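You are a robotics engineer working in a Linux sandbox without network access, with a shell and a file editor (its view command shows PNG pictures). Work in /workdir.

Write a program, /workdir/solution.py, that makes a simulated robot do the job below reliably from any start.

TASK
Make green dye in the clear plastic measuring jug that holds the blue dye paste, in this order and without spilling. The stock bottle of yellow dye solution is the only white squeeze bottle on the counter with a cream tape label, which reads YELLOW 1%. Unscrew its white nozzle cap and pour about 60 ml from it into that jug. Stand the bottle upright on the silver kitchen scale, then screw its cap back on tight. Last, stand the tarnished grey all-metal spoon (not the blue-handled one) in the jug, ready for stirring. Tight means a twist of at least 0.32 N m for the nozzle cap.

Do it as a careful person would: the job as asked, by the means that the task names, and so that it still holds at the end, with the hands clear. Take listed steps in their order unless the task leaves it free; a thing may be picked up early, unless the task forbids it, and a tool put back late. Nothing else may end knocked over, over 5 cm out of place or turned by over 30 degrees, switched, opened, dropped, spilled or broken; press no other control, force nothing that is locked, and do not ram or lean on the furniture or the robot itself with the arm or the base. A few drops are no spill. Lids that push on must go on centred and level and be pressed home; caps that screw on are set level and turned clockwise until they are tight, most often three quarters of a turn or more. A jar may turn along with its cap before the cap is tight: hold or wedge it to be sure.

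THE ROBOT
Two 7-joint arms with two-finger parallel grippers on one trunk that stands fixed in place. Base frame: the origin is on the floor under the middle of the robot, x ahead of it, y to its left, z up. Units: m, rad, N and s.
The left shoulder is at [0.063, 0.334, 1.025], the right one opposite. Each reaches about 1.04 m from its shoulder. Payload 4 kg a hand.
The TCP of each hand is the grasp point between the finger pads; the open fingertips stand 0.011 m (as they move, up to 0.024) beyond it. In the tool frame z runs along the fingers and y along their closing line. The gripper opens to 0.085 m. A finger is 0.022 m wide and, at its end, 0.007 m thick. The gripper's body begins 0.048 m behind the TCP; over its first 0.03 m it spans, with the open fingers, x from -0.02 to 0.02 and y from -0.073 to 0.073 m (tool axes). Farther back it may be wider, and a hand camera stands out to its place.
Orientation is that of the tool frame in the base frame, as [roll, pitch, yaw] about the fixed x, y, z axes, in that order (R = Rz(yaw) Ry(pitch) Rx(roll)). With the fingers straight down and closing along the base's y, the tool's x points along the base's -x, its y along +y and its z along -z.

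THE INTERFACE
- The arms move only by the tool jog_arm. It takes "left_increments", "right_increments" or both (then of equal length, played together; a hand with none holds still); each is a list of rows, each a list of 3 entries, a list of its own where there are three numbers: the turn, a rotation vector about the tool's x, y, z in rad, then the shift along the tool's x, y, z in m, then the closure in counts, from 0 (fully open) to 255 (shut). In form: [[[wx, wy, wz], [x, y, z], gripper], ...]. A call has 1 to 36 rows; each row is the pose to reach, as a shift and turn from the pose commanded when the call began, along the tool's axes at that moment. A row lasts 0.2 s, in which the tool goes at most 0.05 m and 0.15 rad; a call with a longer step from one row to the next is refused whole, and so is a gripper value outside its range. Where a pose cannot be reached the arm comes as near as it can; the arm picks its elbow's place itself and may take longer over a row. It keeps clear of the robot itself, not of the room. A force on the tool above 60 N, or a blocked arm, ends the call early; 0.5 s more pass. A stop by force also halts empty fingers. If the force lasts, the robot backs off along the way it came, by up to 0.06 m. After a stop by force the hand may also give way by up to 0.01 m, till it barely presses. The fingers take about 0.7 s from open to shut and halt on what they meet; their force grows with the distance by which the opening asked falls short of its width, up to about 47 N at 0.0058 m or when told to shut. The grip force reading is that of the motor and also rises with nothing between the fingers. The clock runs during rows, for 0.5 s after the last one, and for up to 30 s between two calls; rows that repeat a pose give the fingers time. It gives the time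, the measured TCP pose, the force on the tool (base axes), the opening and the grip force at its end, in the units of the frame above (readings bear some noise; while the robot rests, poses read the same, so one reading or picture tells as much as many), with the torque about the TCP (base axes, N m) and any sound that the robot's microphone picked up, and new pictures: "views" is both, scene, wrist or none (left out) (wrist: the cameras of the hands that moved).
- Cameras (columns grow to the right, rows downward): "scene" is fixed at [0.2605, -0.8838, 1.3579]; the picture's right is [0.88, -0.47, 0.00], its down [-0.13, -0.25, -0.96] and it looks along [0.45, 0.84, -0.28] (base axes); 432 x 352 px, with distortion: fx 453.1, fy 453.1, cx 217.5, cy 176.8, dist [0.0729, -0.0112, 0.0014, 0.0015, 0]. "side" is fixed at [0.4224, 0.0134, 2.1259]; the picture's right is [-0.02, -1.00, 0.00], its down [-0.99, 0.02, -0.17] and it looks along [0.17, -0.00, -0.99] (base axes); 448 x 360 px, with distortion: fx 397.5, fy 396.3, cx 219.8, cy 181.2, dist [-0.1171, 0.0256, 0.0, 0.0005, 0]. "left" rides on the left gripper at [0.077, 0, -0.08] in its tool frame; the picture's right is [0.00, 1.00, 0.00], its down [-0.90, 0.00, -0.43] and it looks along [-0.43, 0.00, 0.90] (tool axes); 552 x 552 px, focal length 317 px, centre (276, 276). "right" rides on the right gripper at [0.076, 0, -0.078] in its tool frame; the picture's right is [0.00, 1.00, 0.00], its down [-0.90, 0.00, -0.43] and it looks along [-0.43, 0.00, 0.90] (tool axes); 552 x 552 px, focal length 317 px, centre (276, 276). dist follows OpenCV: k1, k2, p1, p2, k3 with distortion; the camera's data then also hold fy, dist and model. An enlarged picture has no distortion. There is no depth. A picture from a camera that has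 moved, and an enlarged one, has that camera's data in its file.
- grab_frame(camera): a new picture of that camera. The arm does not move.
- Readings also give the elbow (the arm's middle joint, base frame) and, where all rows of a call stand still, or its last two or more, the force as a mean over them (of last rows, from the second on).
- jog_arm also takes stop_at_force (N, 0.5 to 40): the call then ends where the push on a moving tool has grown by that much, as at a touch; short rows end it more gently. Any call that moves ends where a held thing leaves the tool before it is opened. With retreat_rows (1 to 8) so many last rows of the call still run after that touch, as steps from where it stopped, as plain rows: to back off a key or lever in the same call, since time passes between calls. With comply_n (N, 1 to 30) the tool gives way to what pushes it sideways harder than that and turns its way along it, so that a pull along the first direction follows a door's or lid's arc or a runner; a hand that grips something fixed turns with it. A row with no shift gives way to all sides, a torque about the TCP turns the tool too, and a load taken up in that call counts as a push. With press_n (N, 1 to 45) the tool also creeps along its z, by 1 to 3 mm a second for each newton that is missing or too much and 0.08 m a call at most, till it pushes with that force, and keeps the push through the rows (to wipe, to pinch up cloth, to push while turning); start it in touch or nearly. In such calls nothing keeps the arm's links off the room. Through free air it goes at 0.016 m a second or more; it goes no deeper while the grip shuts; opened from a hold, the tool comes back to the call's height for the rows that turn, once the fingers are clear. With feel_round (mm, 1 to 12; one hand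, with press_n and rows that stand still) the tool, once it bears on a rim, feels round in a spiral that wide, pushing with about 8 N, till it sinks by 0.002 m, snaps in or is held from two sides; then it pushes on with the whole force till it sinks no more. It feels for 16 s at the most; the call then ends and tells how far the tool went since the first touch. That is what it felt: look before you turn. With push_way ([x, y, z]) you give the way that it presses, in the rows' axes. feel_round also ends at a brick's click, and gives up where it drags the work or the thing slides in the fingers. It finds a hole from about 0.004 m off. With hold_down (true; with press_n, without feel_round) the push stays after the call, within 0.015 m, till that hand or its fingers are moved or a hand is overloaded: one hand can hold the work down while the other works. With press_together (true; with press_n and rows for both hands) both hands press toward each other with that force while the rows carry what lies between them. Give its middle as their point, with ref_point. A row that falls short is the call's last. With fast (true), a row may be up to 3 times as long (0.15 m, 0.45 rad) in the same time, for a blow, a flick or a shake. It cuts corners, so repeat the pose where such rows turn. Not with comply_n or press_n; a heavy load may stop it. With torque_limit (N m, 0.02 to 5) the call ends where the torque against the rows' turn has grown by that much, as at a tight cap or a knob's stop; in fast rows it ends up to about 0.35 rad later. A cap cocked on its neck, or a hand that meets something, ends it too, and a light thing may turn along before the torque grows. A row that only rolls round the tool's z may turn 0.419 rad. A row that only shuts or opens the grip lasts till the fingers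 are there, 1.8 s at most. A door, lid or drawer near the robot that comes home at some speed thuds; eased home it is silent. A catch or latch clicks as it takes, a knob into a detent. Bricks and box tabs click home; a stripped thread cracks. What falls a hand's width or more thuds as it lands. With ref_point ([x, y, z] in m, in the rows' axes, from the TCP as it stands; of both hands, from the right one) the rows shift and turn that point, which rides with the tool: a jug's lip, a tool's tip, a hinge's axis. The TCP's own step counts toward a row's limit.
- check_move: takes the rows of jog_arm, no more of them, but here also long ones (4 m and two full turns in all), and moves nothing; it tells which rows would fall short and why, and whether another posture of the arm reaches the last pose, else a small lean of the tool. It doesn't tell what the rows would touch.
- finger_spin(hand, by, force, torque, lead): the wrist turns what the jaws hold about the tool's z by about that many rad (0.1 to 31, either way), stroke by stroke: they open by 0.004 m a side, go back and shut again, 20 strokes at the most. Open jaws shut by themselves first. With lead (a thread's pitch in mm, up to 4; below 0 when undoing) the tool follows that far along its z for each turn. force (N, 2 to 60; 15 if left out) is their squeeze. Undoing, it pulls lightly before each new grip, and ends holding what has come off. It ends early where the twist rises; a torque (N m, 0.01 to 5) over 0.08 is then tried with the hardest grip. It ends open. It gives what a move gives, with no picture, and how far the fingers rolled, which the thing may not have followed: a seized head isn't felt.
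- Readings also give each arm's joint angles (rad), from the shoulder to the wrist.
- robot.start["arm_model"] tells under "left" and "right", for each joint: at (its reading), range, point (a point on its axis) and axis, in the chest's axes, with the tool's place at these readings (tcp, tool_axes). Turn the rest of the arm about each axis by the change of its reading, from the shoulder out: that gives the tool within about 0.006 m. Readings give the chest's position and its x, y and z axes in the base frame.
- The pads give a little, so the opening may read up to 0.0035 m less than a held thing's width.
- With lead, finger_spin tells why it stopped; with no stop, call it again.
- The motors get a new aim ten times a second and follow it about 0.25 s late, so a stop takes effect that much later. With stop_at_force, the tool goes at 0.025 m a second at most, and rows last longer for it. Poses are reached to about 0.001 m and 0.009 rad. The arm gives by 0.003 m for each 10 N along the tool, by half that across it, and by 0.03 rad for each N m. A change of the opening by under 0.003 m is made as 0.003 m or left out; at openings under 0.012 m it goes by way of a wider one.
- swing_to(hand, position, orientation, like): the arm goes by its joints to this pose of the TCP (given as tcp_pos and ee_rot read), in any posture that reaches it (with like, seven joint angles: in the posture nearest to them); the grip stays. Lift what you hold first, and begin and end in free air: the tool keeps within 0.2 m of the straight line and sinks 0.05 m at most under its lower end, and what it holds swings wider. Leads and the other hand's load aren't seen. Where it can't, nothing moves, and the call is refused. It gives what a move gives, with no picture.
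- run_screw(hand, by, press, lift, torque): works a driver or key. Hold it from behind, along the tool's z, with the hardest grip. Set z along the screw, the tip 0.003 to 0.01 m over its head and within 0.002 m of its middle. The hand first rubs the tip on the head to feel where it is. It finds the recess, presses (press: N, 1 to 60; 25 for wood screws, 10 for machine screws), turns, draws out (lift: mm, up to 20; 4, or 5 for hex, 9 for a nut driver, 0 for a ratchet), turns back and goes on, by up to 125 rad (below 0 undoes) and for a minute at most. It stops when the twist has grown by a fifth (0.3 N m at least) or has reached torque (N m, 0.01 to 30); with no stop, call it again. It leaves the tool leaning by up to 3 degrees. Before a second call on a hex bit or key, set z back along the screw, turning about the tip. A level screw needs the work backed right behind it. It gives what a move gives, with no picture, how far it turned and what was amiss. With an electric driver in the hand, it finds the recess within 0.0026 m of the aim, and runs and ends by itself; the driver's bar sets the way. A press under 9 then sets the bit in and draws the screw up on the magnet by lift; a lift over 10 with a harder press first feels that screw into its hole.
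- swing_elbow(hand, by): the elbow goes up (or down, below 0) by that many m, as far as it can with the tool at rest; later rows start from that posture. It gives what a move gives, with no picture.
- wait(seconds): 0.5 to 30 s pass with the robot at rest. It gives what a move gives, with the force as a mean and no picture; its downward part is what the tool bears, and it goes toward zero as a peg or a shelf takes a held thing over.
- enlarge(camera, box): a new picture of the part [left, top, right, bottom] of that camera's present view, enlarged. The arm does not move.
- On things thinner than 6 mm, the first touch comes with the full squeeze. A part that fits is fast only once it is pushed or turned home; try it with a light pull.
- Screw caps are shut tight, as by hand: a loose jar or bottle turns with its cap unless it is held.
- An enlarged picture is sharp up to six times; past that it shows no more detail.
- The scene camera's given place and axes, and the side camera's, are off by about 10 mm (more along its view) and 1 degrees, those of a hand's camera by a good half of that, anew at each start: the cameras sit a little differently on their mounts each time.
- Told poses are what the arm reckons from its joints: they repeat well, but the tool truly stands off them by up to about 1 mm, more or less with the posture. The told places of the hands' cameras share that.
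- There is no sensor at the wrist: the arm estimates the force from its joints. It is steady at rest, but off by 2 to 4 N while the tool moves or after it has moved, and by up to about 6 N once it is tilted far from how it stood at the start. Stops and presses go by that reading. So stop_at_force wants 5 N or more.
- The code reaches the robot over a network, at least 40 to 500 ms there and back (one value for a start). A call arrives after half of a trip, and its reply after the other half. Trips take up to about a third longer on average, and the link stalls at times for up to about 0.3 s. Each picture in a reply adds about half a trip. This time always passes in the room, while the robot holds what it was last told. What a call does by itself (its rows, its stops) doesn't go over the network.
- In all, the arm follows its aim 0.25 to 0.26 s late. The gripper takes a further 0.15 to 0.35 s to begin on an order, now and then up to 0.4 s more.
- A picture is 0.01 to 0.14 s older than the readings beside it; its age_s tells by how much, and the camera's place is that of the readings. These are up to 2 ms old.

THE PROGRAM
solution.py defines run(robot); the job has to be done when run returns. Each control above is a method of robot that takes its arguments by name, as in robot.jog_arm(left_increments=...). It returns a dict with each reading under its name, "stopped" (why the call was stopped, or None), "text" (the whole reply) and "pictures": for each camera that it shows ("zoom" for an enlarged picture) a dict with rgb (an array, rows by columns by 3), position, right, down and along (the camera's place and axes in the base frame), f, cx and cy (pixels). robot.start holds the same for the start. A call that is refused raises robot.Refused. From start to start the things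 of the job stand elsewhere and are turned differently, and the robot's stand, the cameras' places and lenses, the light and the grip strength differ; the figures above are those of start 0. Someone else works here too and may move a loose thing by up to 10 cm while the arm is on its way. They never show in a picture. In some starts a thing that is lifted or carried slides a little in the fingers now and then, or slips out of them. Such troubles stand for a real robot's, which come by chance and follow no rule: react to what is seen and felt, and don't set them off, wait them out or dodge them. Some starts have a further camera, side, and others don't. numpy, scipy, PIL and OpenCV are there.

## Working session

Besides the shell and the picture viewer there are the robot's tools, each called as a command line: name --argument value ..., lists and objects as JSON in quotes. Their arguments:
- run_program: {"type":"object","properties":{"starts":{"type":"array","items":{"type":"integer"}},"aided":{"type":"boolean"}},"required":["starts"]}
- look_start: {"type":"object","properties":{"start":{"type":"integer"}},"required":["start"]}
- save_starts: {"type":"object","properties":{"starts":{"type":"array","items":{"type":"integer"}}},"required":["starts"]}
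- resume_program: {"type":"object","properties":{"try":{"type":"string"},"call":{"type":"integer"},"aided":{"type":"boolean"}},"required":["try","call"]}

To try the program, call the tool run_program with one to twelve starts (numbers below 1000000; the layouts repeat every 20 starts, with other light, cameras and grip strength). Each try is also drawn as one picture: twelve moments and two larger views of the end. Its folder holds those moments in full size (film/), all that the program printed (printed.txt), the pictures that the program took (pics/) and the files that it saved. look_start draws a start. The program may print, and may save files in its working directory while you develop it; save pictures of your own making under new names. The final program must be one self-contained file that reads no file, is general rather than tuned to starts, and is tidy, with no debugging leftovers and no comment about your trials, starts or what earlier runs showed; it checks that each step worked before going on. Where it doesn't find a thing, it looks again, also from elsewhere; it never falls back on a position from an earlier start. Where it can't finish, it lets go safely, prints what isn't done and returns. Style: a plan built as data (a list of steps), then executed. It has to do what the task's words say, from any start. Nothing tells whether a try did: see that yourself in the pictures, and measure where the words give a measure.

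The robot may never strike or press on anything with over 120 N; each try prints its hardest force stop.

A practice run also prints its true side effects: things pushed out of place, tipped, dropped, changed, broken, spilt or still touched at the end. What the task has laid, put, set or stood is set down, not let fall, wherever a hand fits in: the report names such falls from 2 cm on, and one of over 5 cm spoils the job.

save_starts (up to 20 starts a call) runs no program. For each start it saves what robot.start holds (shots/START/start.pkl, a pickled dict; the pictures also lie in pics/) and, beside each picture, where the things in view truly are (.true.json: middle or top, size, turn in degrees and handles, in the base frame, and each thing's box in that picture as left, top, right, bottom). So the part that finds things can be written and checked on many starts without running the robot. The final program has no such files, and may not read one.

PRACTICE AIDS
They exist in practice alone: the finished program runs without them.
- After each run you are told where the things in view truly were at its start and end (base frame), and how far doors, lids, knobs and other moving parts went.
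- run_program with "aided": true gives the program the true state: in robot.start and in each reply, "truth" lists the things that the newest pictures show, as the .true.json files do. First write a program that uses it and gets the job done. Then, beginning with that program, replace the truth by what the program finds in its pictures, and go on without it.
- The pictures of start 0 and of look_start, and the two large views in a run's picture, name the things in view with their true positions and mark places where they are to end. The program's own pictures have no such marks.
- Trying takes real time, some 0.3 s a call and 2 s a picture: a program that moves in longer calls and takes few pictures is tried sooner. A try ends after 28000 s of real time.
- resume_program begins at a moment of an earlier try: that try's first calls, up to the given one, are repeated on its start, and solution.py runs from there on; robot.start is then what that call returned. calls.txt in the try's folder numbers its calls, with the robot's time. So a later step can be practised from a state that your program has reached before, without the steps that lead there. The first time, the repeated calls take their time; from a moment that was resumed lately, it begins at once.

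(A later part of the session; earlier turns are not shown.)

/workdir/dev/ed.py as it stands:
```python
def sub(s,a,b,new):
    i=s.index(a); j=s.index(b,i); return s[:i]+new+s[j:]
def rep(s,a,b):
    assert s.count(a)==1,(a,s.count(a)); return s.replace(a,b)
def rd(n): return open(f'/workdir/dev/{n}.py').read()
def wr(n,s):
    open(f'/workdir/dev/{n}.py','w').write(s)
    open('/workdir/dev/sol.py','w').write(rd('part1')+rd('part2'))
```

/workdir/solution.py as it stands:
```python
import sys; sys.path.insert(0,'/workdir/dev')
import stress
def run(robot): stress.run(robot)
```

run_program --starts '[648316,69,72,73,74,75,700002,700032,700058]' --aided true

```text
start 648316: the program ran to its end; ended at 344 s after 180 calls; force stops 0; side effects: none; picture: runs/037_start648316/film.png
truly, at the start (base frame, m): dye stock bottle middle [0.665, -0.163, 0.981], turned 173.0 degrees; plastic measuring jug middle [0.665, -0.011, 0.956], turned -149.0 degrees; kitchen scale pan top [0.748, -0.35, 0.918], turned -90.0 degrees; tarnished spoon middle [0.66, 0.378, 0.904], turned -90.0 degrees; mixing jug top [0.65, -0.02, 0.904], turned -149.0 degrees; nozzle cap middle [0.665, -0.163, 1.068], turned 173.0 degrees; blue-handled spoon middle [0.662, 0.205, 0.906], turned 73.0 degrees
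truly, at the end (base frame, m): dye stock bottle middle [0.744, -0.352, 0.999], turned 125.0 degrees; plastic measuring jug middle [0.665, -0.011, 0.956], turned -149.0 degrees; kitchen scale pan top [0.748, -0.35, 0.918], turned -90.0 degrees; tarnished spoon middle [0.66, 0.378, 0.904], turned -90.0 degrees; mixing jug top [0.65, -0.02, 0.904], turned -149.0 degrees; nozzle cap middle [0.666, -0.162, 0.917], turned -124.0 degrees; kitchen scale tare button middle [0.644, -0.405, 0.919], slid to -0.0 (shut 0.0, open 0.002); kitchen scale middle [0.73, -0.35, 0.909], turned -90.0 degrees; blue-handled spoon middle [0.662, 0.205, 0.906], turned 73.0 degrees; ringed tablespoon measure middle [0.698, 0.044, 0.905], turned 166.0 degrees
truly, parts that move: kitchen scale tare button slides from 0 (shut) to 2 (open) mm: -0 at the start, -0 to -0 on the way, -0 at the end; dial turns from 0 (shut) to 355 (open) degrees: 0 at the start, 0 to 0 on the way, 0 at the end; eighth-teaspoon measure turns from -70 (shut) to 70 (open) degrees: -0 at the start, -0 to -0 on the way, -0 at the end; spoon ring turns from -40 (shut) to 40 (open) degrees: -0 at the start, -0 to -0 on the way, -0 at the end
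MODE plain
== stopped: the cap does not go onto the neck

start 69: the program ran to its end; ended at 356 s after 165 calls; force stops 0; side effects: none; picture: runs/037_start69/film.png
truly, at the start (base frame, m): dye stock bottle middle [0.586, -0.207, 0.981], turned -16.0 degrees; plastic measuring jug middle [0.615, -0.011, 0.956], turned -149.0 degrees; kitchen scale pan top [0.698, -0.35, 0.918], turned -90.0 degrees; tarnished spoon middle [0.592, 0.442, 0.904], turned -85.0 degrees; mixing jug top [0.6, -0.02, 0.904], turned -149.0 degrees; nozzle cap middle [0.586, -0.207, 1.068], turned -16.0 degrees; blue-handled spoon middle [0.612, 0.205, 0.906], turned 73.0 degrees; ringed tablespoon measure middle [0.648, 0.044, 0.905], turned 166.0 degrees
truly, at the end (base frame, m): dye stock bottle middle [0.686, -0.344, 0.999], turned -56.0 degrees; plastic measuring jug middle [0.615, -0.011, 0.956], turned -149.0 degrees; kitchen scale pan top [0.698, -0.35, 0.918], turned -90.0 degrees; tarnished spoon middle [0.605, -0.041, 0.979], turned 105.0 degrees; mixing jug top [0.6, -0.02, 0.904], turned -149.0 degrees; nozzle cap middle [0.686, -0.344, 1.086], turned -15.0 degrees; ringed tablespoon measure middle [0.648, 0.044, 0.905], turned 166.0 degrees; blue-handled spoon middle [0.612, 0.205, 0.906], turned 73.0 degrees; kitchen scale tare button middle [0.594, -0.405, 0.919], slid to -0.0 (shut 0.0, open 0.002); teaspoon measure middle [0.682, 0.065, 0.902], turned 97.0 degrees; spoon ring middle [0.703, 0.042, 0.912], turned to -0.0 degrees (shut -40.0, open 40.0); kitchen scale middle [0.68, -0.35, 0.909], turned -90.0 degrees; eighth-teaspoon measure middle [0.753, 0.06, 0.903], turned to -0.0 degrees (shut -70.0, open 70.0); half-teaspoon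 measure middle [0.761, -0.013, 0.902], turned 40.0 degrees; squeeze bottle middle [0.851, 0.181, 0.981], turned -70.0 degrees; glass measuring cup middle [0.744, 0.362, 0.943], turned -50.0 degrees
truly, parts that move: kitchen scale tare button slides from 0 (shut) to 2 (open) mm: -0 at the start, -0 to -0 on the way, -0 at the end; dial turns from 0 (shut) to 355 (open) degrees: 0 at the start, 0 to 0 on the way, 0 at the end; spoon ring turns from -40 (shut) to 40 (open) degrees: -0 at the start, -0 to -0 on the way, -0 at the end; eighth-teaspoon measure turns from -70 (shut) to 70 (open) degrees: -0 at the start, -0 to -0 on the way, -0 at the end
MODE right99
== done, with about 58 ml poured

start 72: the program ran to its end; ended at 378 s after 174 calls; force stops 0; side effects: none; picture: runs/037_start72/film.png
truly, at the start (base frame, m): dye stock bottle middle [0.67, -0.195, 0.981], turned -20.0 degrees; plastic measuring jug middle [0.615, -0.011, 0.956], turned -149.0 degrees; kitchen scale pan top [0.698, -0.35, 0.918], turned -90.0 degrees; tarnished spoon middle [0.61, 0.378, 0.904], turned -90.0 degrees; mixing jug top [0.6, -0.02, 0.904], turned -149.0 degrees; nozzle cap middle [0.67, -0.195, 1.068], turned -20.0 degrees; ringed tablespoon measure middle [0.648, 0.044, 0.905], turned 166.0 degrees; blue-handled spoon middle [0.612, 0.205, 0.906], turned 73.0 degrees
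truly, at the end (base frame, m): dye stock bottle middle [0.686, -0.349, 0.999], turned -57.0 degrees; plastic measuring jug middle [0.615, -0.011, 0.956], turned -149.0 degrees; kitchen scale pan top [0.698, -0.35, 0.918], turned -90.0 degrees; tarnished spoon middle [0.604, -0.041, 0.979], turned 105.0 degrees; mixing jug top [0.6, -0.02, 0.904], turned -149.0 degrees; nozzle cap middle [0.686, -0.349, 1.086], turned -10.0 degrees; ringed tablespoon measure middle [0.648, 0.044, 0.905], turned 166.0 degrees; blue-handled spoon middle [0.612, 0.205, 0.906], turned 73.0 degrees; kitchen scale tare button middle [0.594, -0.405, 0.919], slid to -0.0 (shut 0.0, open 0.002); teaspoon measure middle [0.682, 0.065, 0.902], turned 97.0 degrees; spoon ring middle [0.703, 0.042, 0.912], turned to -0.0 degrees (shut -40.0, open 40.0); kitchen scale middle [0.68, -0.35, 0.909], turned -90.0 degrees; eighth-teaspoon measure middle [0.753, 0.06, 0.903], turned to -0.0 degrees (shut -70.0, open 70.0); half-teaspoon measure middle [0.761, -0.013, 0.902], turned 40.0 degrees; squeeze bottle middle [0.851, 0.181, 0.981], turned -70.0 degrees; glass measuring cup middle [0.744, 0.362, 0.943], turned -50.0 degrees
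truly, parts that move: kitchen scale tare button slides from 0 (shut) to 2 (open) mm: -0 at the start, -0 to -0 on the way, -0 at the end; spoon ring turns from -40 (shut) to 40 (open) degrees: -0 at the start, -0 to -0 on the way, -0 at the end; eighth-teaspoon measure turns from -70 (shut) to 70 (open) degrees: -0 at the start, -0 to -0 on the way, -0 at the end; dial turns from 0 (shut) to 355 (open) degrees: 0 at the start, 0 to 0 on the way, 0 at the end
MODE right99
== done, with about 60 ml poured

start 73: the program ran to its end; ended at 353 s after 174 calls; force stops 0; side effects: none; picture: runs/037_start73/film.png
truly, at the start (base frame, m): dye stock bottle middle [0.722, -0.159, 0.981], turned -14.0 degrees; plastic measuring jug middle [0.615, -0.011, 0.956], turned -149.0 degrees; kitchen scale pan top [0.698, -0.35, 0.918], turned -90.0 degrees; tarnished spoon middle [0.599, 0.425, 0.904], turned -112.0 degrees; mixing jug top [0.6, -0.02, 0.904], turned -149.0 degrees; blue-handled spoon middle [0.612, 0.205, 0.906], turned 73.0 degrees; ringed tablespoon measure middle [0.648, 0.044, 0.905], turned 166.0 degrees; nozzle cap middle [0.721, -0.159, 1.068], turned -14.0 degrees
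truly, at the end (base frame, m): dye stock bottle middle [0.687, -0.347, 0.999], turned -69.0 degrees; plastic measuring jug middle [0.615, -0.011, 0.956], turned -149.0 degrees; kitchen scale pan top [0.698, -0.35, 0.918], turned -90.0 degrees; tarnished spoon middle [0.605, -0.041, 0.979], turned 105.0 degrees; mixing jug top [0.6, -0.02, 0.904], turned -149.0 degrees; nozzle cap middle [0.687, -0.347, 1.086], turned -14.0 degrees; ringed tablespoon measure middle [0.648, 0.044, 0.905], turned 166.0 degrees; blue-handled spoon middle [0.612, 0.205, 0.906], turned 73.0 degrees; kitchen scale tare button middle [0.594, -0.405, 0.919], slid to -0.0 (shut 0.0, open 0.002); teaspoon measure middle [0.682, 0.065, 0.902], turned 97.0 degrees; spoon ring middle [0.703, 0.042, 0.912], turned to -0.0 degrees (shut -40.0, open 40.0); kitchen scale middle [0.68, -0.35, 0.909], turned -90.0 degrees; eighth-teaspoon measure middle [0.753, 0.06, 0.903], turned to -0.0 degrees (shut -70.0, open 70.0); half-teaspoon measure middle [0.761, -0.013, 0.902], turned 40.0 degrees; squeeze bottle middle [0.851, 0.181, 0.981], turned -70.0 degrees; glass measuring cup middle [0.744, 0.362, 0.943], turned -50.0 degrees
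truly, parts that move: kitchen scale tare button slides from 0 (shut) to 2 (open) mm: -0 at the start, -0 to -0 on the way, -0 at the end; dial turns from 0 (shut) to 355 (open) degrees: 0 at the start, 0 to 0 on the way, 0 at the end; spoon ring turns from -40 (shut) to 40 (open) degrees: -0 at the start, -0 to -0 on the way, -0 at the end; eighth-teaspoon measure turns from -70 (shut) to 70 (open) degrees: -0 at the start, -0 to -0 on the way, -0 at the end
MODE right99
== done, with about 66 ml poured

start 74: the program ran to its end; ended at 464 s after 201 calls; force stops 0; side effects: none; picture: runs/037_start74/film.png
truly, at the start (base frame, m): dye stock bottle middle [0.63, -0.207, 0.981], turned -15.0 degrees; plastic measuring jug middle [0.615, -0.011, 0.956], turned -149.0 degrees; kitchen scale pan top [0.698, -0.35, 0.918], turned -90.0 degrees; tarnished spoon middle [0.594, 0.477, 0.904], turned 95.0 degrees; mixing jug top [0.6, -0.02, 0.904], turned -149.0 degrees; nozzle cap middle [0.63, -0.207, 1.068], turned -15.0 degrees; blue-handled spoon middle [0.612, 0.205, 0.906], turned 73.0 degrees; ringed tablespoon measure middle [0.648, 0.044, 0.905], turned 166.0 degrees
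truly, at the end (base frame, m): dye stock bottle middle [0.685, -0.343, 0.999], turned -49.0 degrees; plastic measuring jug middle [0.615, -0.011, 0.956], turned -149.0 degrees; kitchen scale pan top [0.698, -0.35, 0.918], turned -90.0 degrees; tarnished spoon middle [0.605, -0.041, 0.979], turned 104.0 degrees; mixing jug top [0.6, -0.02, 0.904], turned -149.0 degrees; nozzle cap middle [0.685, -0.343, 1.086], turned -10.0 degrees; ringed tablespoon measure middle [0.648, 0.044, 0.905], turned 166.0 degrees; blue-handled spoon middle [0.612, 0.205, 0.906], turned 73.0 degrees; kitchen scale tare button middle [0.594, -0.405, 0.919], slid to -0.0 (shut 0.0, open 0.002); teaspoon measure middle [0.682, 0.065, 0.902], turned 97.0 degrees; kitchen scale middle [0.68, -0.35, 0.909], turned -90.0 degrees; eighth-teaspoon measure middle [0.753, 0.06, 0.903], turned to -0.0 degrees (shut -70.0, open 70.0); half-teaspoon measure middle [0.761, -0.013, 0.902], turned 40.0 degrees; squeeze bottle middle [0.851, 0.181, 0.981], turned -70.0 degrees; glass measuring cup middle [0.744, 0.362, 0.943], turned -50.0 degrees
truly, parts that move: kitchen scale tare button slides from 0 (shut) to 2 (open) mm: -0 at the start, -0 to -0 on the way, -0 at the end; dial turns from 0 (shut) to 355 (open) degrees: 0 at the start, 0 to 0 on the way, 0 at the end; spoon ring turns from -40 (shut) to 40 (open) degrees: -0 at the start, -0 to -0 on the way, -0 at the end; eighth-teaspoon measure turns from -70 (shut) to 70 (open) degrees: -0 at the start, -0 to -0 on the way, -0 at the end
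MODE right99
== done, with about 63 ml poured

start 75: the program ran to its end; ended at 361 s after 176 calls; force stops 0; side effects: none; picture: runs/037_start75/film.png
truly, at the start (base frame, m): dye stock bottle middle [0.661, -0.188, 0.981], turned 67.0 degrees; plastic measuring jug middle [0.615, -0.011, 0.956], turned -149.0 degrees; kitchen scale pan top [0.698, -0.35, 0.918], turned -90.0 degrees; tarnished spoon middle [0.609, 0.463, 0.904], turned 97.0 degrees; mixing jug top [0.6, -0.02, 0.904], turned -149.0 degrees; nozzle cap middle [0.661, -0.188, 1.068], turned 67.0 degrees; ringed tablespoon measure middle [0.648, 0.044, 0.905], turned 166.0 degrees; blue-handled spoon middle [0.612, 0.205, 0.906], turned 73.0 degrees; teaspoon measure middle [0.682, 0.065, 0.902], turned 97.0 degrees
truly, at the end (base frame, m): dye stock bottle middle [0.689, -0.349, 0.999], turned 32.0 degrees; plastic measuring jug middle [0.615, -0.011, 0.956], turned -149.0 degrees; kitchen scale pan top [0.698, -0.35, 0.918], turned -90.0 degrees; tarnished spoon middle [0.605, -0.041, 0.979], turned 105.0 degrees; mixing jug top [0.6, -0.02, 0.904], turned -149.0 degrees; nozzle cap middle [0.689, -0.349, 1.086], turned -15.0 degrees; ringed tablespoon measure middle [0.648, 0.044, 0.905], turned 166.0 degrees; blue-handled spoon middle [0.612, 0.205, 0.906], turned 73.0 degrees; kitchen scale tare button middle [0.594, -0.405, 0.919], slid to -0.0 (shut 0.0, open 0.002); teaspoon measure middle [0.682, 0.065, 0.902], turned 97.0 degrees; kitchen scale middle [0.68, -0.35, 0.909], turned -90.0 degrees; eighth-teaspoon measure middle [0.753, 0.06, 0.903], turned to -0.0 degrees (shut -70.0, open 70.0); half-teaspoon measure middle [0.761, -0.013, 0.902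], turned 40.0 degrees; squeeze bottle middle [0.851, 0.181, 0.981], turned -70.0 degrees; glass measuring cup middle [0.744, 0.362, 0.943], turned -50.0 degrees
truly, parts that move: kitchen scale tare button slides from 0 (shut) to 2 (open) mm: -0 at the start, -0 to -0 on the way, -0 at the end; dial turns from 0 (shut) to 355 (open) degrees: 0 at the start, 0 to 0 on the way, 0 at the end; spoon ring turns from -40 (shut) to 40 (open) degrees: -0 at the start, -0 to -0 on the way, -0 at the end; eighth-teaspoon measure turns from -70 (shut) to 70 (open) degrees: -0 at the start, -0 to -0 on the way, -0 at the end
MODE right99
== done, with about 63 ml poured

start 700002: the program ran to its end; ended at 365 s after 179 calls; force stops 0; side effects: none; picture: runs/037_start700002/film.png
truly, at the start (base frame, m): dye stock bottle middle [0.761, -0.251, 0.981], turned 115.0 degrees; plastic measuring jug middle [0.665, -0.061, 0.956], turned -149.0 degrees; kitchen scale pan top [0.748, -0.4, 0.918], turned -90.0 degrees; tarnished spoon middle [0.659, 0.404, 0.904], turned 89.0 degrees; mixing jug top [0.65, -0.07, 0.904], turned -149.0 degrees; blue-handled spoon middle [0.662, 0.155, 0.906], turned 73.0 degrees
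truly, at the end (base frame, m): dye stock bottle middle [0.739, -0.4, 0.999], turned 92.0 degrees; plastic measuring jug middle [0.665, -0.061, 0.956], turned -149.0 degrees; kitchen scale pan top [0.748, -0.4, 0.918], turned -90.0 degrees; tarnished spoon middle [0.658, -0.093, 0.98], turned 105.0 degrees; mixing jug top [0.65, -0.07, 0.904], turned -149.0 degrees; nozzle cap middle [0.739, -0.4, 1.086], turned 128.0 degrees; blue-handled spoon middle [0.662, 0.155, 0.906], turned 73.0 degrees; kitchen scale tare button middle [0.644, -0.455, 0.919], slid to -0.0 (shut 0.0, open 0.002); ringed tablespoon measure middle [0.698, -0.006, 0.905], turned 166.0 degrees; teaspoon measure middle [0.732, 0.015, 0.902], turned 97.0 degrees; kitchen scale middle [0.73, -0.4, 0.909], turned -90.0 degrees; spoon ring middle [0.753, -0.008, 0.912], turned to -0.0 degrees (shut -40.0, open 40.0); eighth-teaspoon measure middle [0.803, 0.01, 0.903], turned to -0.0 degrees (shut -70.0, open 70.0); glass measuring cup middle [0.794, 0.312, 0.943], turned -50.0 degrees
truly, parts that move: kitchen scale tare button slides from 0 (shut) to 2 (open) mm: -0 at the start, -0 to -0 on the way, -0 at the end; dial turns from 0 (shut) to 355 (open) degrees: 0 at the start, 0 to 0 on the way, 0 at the end; eighth-teaspoon measure turns from -70 (shut) to 70 (open) degrees: -0 at the start, -0 to -0 on the way, -0 at the end; spoon ring turns from -40 (shut) to 40 (open) degrees: -0 at the start, -0 to -0 on the way, -0 at the end
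MODE plain
== stopped: the bottle has slipped
== done, with about 58 ml poured

start 700032: the program ran to its end; ended at 347 s after 163 calls; force stops 0; side effects: none; picture: runs/037_start700032/film.png
truly, at the start (base frame, m): dye stock bottle middle [0.67, -0.195, 0.981], turned -20.0 degrees; plastic measuring jug middle [0.615, -0.011, 0.956], turned -149.0 degrees; kitchen scale pan top [0.698, -0.35, 0.918], turned -90.0 degrees; tarnished spoon middle [0.61, 0.378, 0.904], turned -90.0 degrees; mixing jug top [0.6, -0.02, 0.904], turned -149.0 degrees; nozzle cap middle [0.67, -0.195, 1.068], turned -20.0 degrees; blue-handled spoon middle [0.612, 0.205, 0.906], turned 73.0 degrees; ringed tablespoon measure middle [0.648, 0.044, 0.905], turned 166.0 degrees
truly, at the end (base frame, m): dye stock bottle middle [0.689, -0.35, 0.999], turned -57.0 degrees; plastic measuring jug middle [0.615, -0.011, 0.956], turned -149.0 degrees; kitchen scale pan top [0.698, -0.35, 0.918], turned -90.0 degrees; tarnished spoon middle [0.606, -0.041, 0.979], turned 106.0 degrees; mixing jug top [0.6, -0.02, 0.904], turned -149.0 degrees; nozzle cap middle [0.689, -0.35, 1.086], turned 13.0 degrees; ringed tablespoon measure middle [0.648, 0.044, 0.905], turned 166.0 degrees; blue-handled spoon middle [0.612, 0.205, 0.906], turned 73.0 degrees; kitchen scale tare button middle [0.594, -0.405, 0.919], slid to -0.0 (shut 0.0, open 0.002); teaspoon measure middle [0.682, 0.065, 0.902], turned 97.0 degrees; spoon ring middle [0.703, 0.042, 0.912], turned to -0.0 degrees (shut -40.0, open 40.0); kitchen scale middle [0.68, -0.35, 0.909], turned -90.0 degrees; eighth-teaspoon measure middle [0.753, 0.06, 0.903], turned to -0.0 degrees (shut -70.0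, open 70.0); half-teaspoon measure middle [0.761, -0.013, 0.902], turned 40.0 degrees; squeeze bottle middle [0.851, 0.181, 0.981], turned -70.0 degrees; glass measuring cup middle [0.744, 0.362, 0.943], turned -50.0 degrees
truly, parts that move: kitchen scale tare button slides from 0 (shut) to 2 (open) mm: -0 at the start, -0 to -0 on the way, -0 at the end; dial turns from 0 (shut) to 355 (open) degrees: 0 at the start, 0 to 0 on the way, 0 at the end; spoon ring turns from -40 (shut) to 40 (open) degrees: -0 at the start, -0 to -0 on the way, -0 at the end; eighth-teaspoon measure turns from -70 (shut) to 70 (open) degrees: -0 at the start, -0 to -0 on the way, -0 at the end
MODE plain
== done, with about 60 ml poured

start 700058: the program ran to its end; ended at 379 s after 163 calls; force stops 0; side effects: none; picture: runs/037_start700058/film.png
truly, at the start (base frame, m): dye stock bottle middle [0.668, -0.175, 0.981], turned 73.0 degrees; plastic measuring jug middle [0.615, -0.011, 0.956], turned -149.0 degrees; kitchen scale pan top [0.698, -0.35, 0.918], turned -90.0 degrees; tarnished spoon middle [0.631, 0.446, 0.904], turned -98.0 degrees; mixing jug top [0.6, -0.02, 0.904], turned -149.0 degrees; blue-handled spoon middle [0.612, 0.205, 0.906], turned 73.0 degrees; ringed tablespoon measure middle [0.648, 0.044, 0.905], turned 166.0 degrees
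truly, at the end (base frame, m): dye stock bottle middle [0.691, -0.351, 0.999], turned 33.0 degrees; plastic measuring jug middle [0.615, -0.011, 0.956], turned -149.0 degrees; kitchen scale pan top [0.698, -0.35, 0.918], turned -90.0 degrees; tarnished spoon middle [0.605, -0.041, 0.979], turned 104.0 degrees; mixing jug top [0.6, -0.02, 0.904], turned -149.0 degrees; nozzle cap middle [0.691, -0.351, 1.086], turned 89.0 degrees; ringed tablespoon measure middle [0.648, 0.044, 0.905], turned 166.0 degrees; blue-handled spoon middle [0.612, 0.205, 0.906], turned 73.0 degrees; kitchen scale tare button middle [0.594, -0.405, 0.919], slid to -0.0 (shut 0.0, open 0.002); teaspoon measure middle [0.682, 0.065, 0.902], turned 97.0 degrees; spoon ring middle [0.703, 0.042, 0.912], turned to -0.0 degrees (shut -40.0, open 40.0); kitchen scale middle [0.68, -0.35, 0.909], turned -90.0 degrees; eighth-teaspoon measure middle [0.753, 0.06, 0.903], turned to -0.0 degrees (shut -70.0, open 70.0); half-teaspoon measure middle [0.761, -0.013, 0.902], turned 40.0 degrees; squeeze bottle middle [0.851, 0.181, 0.981], turned -70.0 degrees; glass measuring cup middle [0.744, 0.362, 0.943], turned -50.0 degrees
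truly, parts that move: dial turns from 0 (shut) to 355 (open) degrees: 0 at the start, 0 to 0 on the way, 0 at the end; kitchen scale tare button slides from 0 (shut) to 2 (open) mm: -0 at the start, -0 to -0 on the way, -0 at the end; spoon ring turns from -40 (shut) to 40 (open) degrees: -0 at the start, -0 to -0 on the way, -0 at the end; eighth-teaspoon measure turns from -70 (shut) to 70 (open) degrees: -0 at the start, -0 to -0 on the way, -0 at the end
MODE plain
== done, with about 62 ml poured
```

```bash
cd /workdir/dev; python build.py; cp final.py /workdir/solution.py; wc -l /workdir/solution.py; cat /workdir/runs/037_start648316/lines.txt | tail -80
```

```text
unused local is_scale shots
1471 lines
1471 /workdir/solution.py
 78   191  bottle fits [0.87, 0.87, 0.87, 0.88, 0.18, 0.29, 0.39, 0.22]
 78   191  held bottle [-0.4  0.8  0. ] [-0.  -0.6 -0.1]
 78   191  level [(92.0, 0.042)] noise 0.0009
 78   191 == the bottle held 151 ml and now holds 92 ml
 78   191  full 151.0 now 92.0 poured 59.0 lag 2.41
 78   191 == stand the bottle on the scale
 80   194  approach -40.0 merit 0.030
 82   195  bottle fits [0.9, 0.9, 0.9, 0.38, 0.28, 0.32, 0.38, 0.21]
 82   195  held bottle [-0.8  0.3 -0.5] [-0.1 -0.6 -0.5]
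 84   201  bottle fits [0.88, 0.88, 0.88, 0.89, 0.29, 0.36, 0.31, 0.2]
 84   201  held bottle [-1.5  0.4 -0.3] [-0.3 -0.7 -0.2]
 87   204  bottle fits [0.82, 0.82, 0.82, 0.81, 0.36, 0.36, 0.34, 0.2]
 87   204  held bottle [-1.3  0.4 -0. ] [-0.3 -0.6 -0.3]
 89   208  left stopped: stopped in row 7 (left hand): the force on the tool changed by as much as was asked; the commanded pose now lies on the row's line, as far along as the tool got
 89   208  touched True at -0.1 mm
 92   211  bottle fits [0.9, 0.9, 0.91, 0.9, 0.84, 0.33, 0.34, 0.21]
 92   211  stands [ 0.7414 -0.349   0.9177] lean 0.9
 95   215  standing bottle [0.46, 0.45, 0.81, 0.81, 0.81, 0.81, 0.81, 0.44, 0.44]
 95   215  sight error 0.5
 95   215  held bottle [-1.5  0.5  0.1] [-0.3 -0.9  0. ]
 95   215 == screw its cap on tight
 98   220  held cap [ 4.6 -1.1  5.2] [-1.2  0.7 -0. ] 0.44
 99   220  held cap [ 5.  -1.   5.1] [-3.7  0.7 -0. ] 0.42
 99   220  neck [ 4.  -6.6  0.1] 0.50
101   225  miss [ 0.6  0.3 -0. ] held up [-0.4 -0.2  8.3]
103   227  cap gap 5.8 0.29
103   227  held up [1.8 0.1 8.9]
104   229  pull lifts the left hand by 0.0
107   232  held cap [ 4.8 -1.   4.9] [-1.6  0.  -0. ] 0.42
108   232  held cap [ 5.1 -1.3  4.8] [-1.5  2.5 -0. ] 0.41
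108   232  neck [ 4.1 -6.2  0.3] 0.53
110   237  miss [ 0.3 -0.3 -0. ] held up [-0.3  0.3  8.2]
112   239  cap gap 10.8 0.32
112   239  held up [ 0.5 -0.9  7.9]
113   241  pull lifts the left hand by 0.0
116   245  held cap [ 4.6 -0.9  5.1] [-1.4  0.7  0. ] 0.42
117   245  held cap [ 4.8 -1.   5.1] [-2.   1.4  0. ] 0.41
117   245  neck [ 3.9 -6.2  0.1] 0.53
119   249  miss [ 0.3 -0.1 -0. ] held up [-0.1 -0.8  7.4]
121   251  cap gap 11.0 0.33
121   251  held up [ 0.5 -0.9  8. ]
122   254  pull lifts the left hand by 0.1
125   257  held cap [ 4.2 -1.4  5. ] [-0.9  1.  -0. ] 0.39
126   257  held cap [ 4.5 -1.5  4.9] [-2.4  1.4 -0. ] 0.39
126   257  neck [ 0.8 -6.3  0.1] 0.48
128   262  miss [ 0.8 -0.  -0. ] held up [-0.5 -0.4  8.3]
130   264  cap gap 11.0 0.51
130   264  held up [2.3 1.2 8.6]
131   266  pull lifts the left hand by -0.3
134   269  held cap [ 4.4 -1.2  4.8] [-0.9  1.1  0. ] 0.48
135   269  held cap [ 4.7 -1.2  5.1] [-1.8  1.8  0. ] 0.41
135   269  neck [ 2.2 -9.7 -0.1] 0.52
137   274  miss [ 0.2 -0.  -0. ] held up [-0.2  0.2  7.8]
139   276  cap gap 11.0 0.45
139   276  held up [2.1 0.9 8.8]
140   278  pull lifts the left hand by -0.1
143   281  held cap [ 4.3 -0.9  5.1] [-1.5  0.7  0. ] 0.41
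144   281  held cap [ 4.5 -0.9  5.5] [-2.9  1.3  0. ] 0.42
144   281  neck [ 5.7 -9.6  0.2] 0.52
146   286  miss [0.4 0.4 0. ] held up [-0.6 -0.6  8.2]
148   288  cap gap 10.8 0.48
148   288  held up [ 1.2 -0.6  8.2]
149   290  pull lifts the left hand by 0.0
152   294  held cap [ 4.3 -1.3  4.7] [-0.9  1.  -0. ] 0.47
153   294  held cap [ 4.6 -1.1  5.1] [-2.7  0.2 -0. ] 0.45
153   294  neck [ 7.8 -6.3 -0. ] 0.52
155   298  miss [-0.1 -0.2  0. ] held up [-0.  -0.2  7.7]
157   300  cap gap 10.4 0.30
157   300  held up [ 1.2 -0.2  8.1]
158   303  pull lifts the left hand by -0.1
161   306  held cap [ 4.3 -0.8  4.8] [-1.3  0.9  0. ] 0.42
162   306  held cap [ 4.6 -0.7  4.8] [-3.5  0.8  0. ] 0.42
162   306  neck [ 5.7 -3.1 -0. ] 0.52
164   311  miss [-0.4 -0.1 -0. ] held up [0.1 0.4 7.8]
166   312  cap gap 4.8 0.26
166   312  held up [ 0.1 -2.2  8.5]
167   315  pull lifts the left hand by 0.1
168   316 == stopped: the cap does not go onto the neck
180   344 == not done: screw its cap on tight; let go of the bottle; pick up the grey spoon; stand the spoon in the jug; take the hands clear
rss 588 MB cpu 23
```

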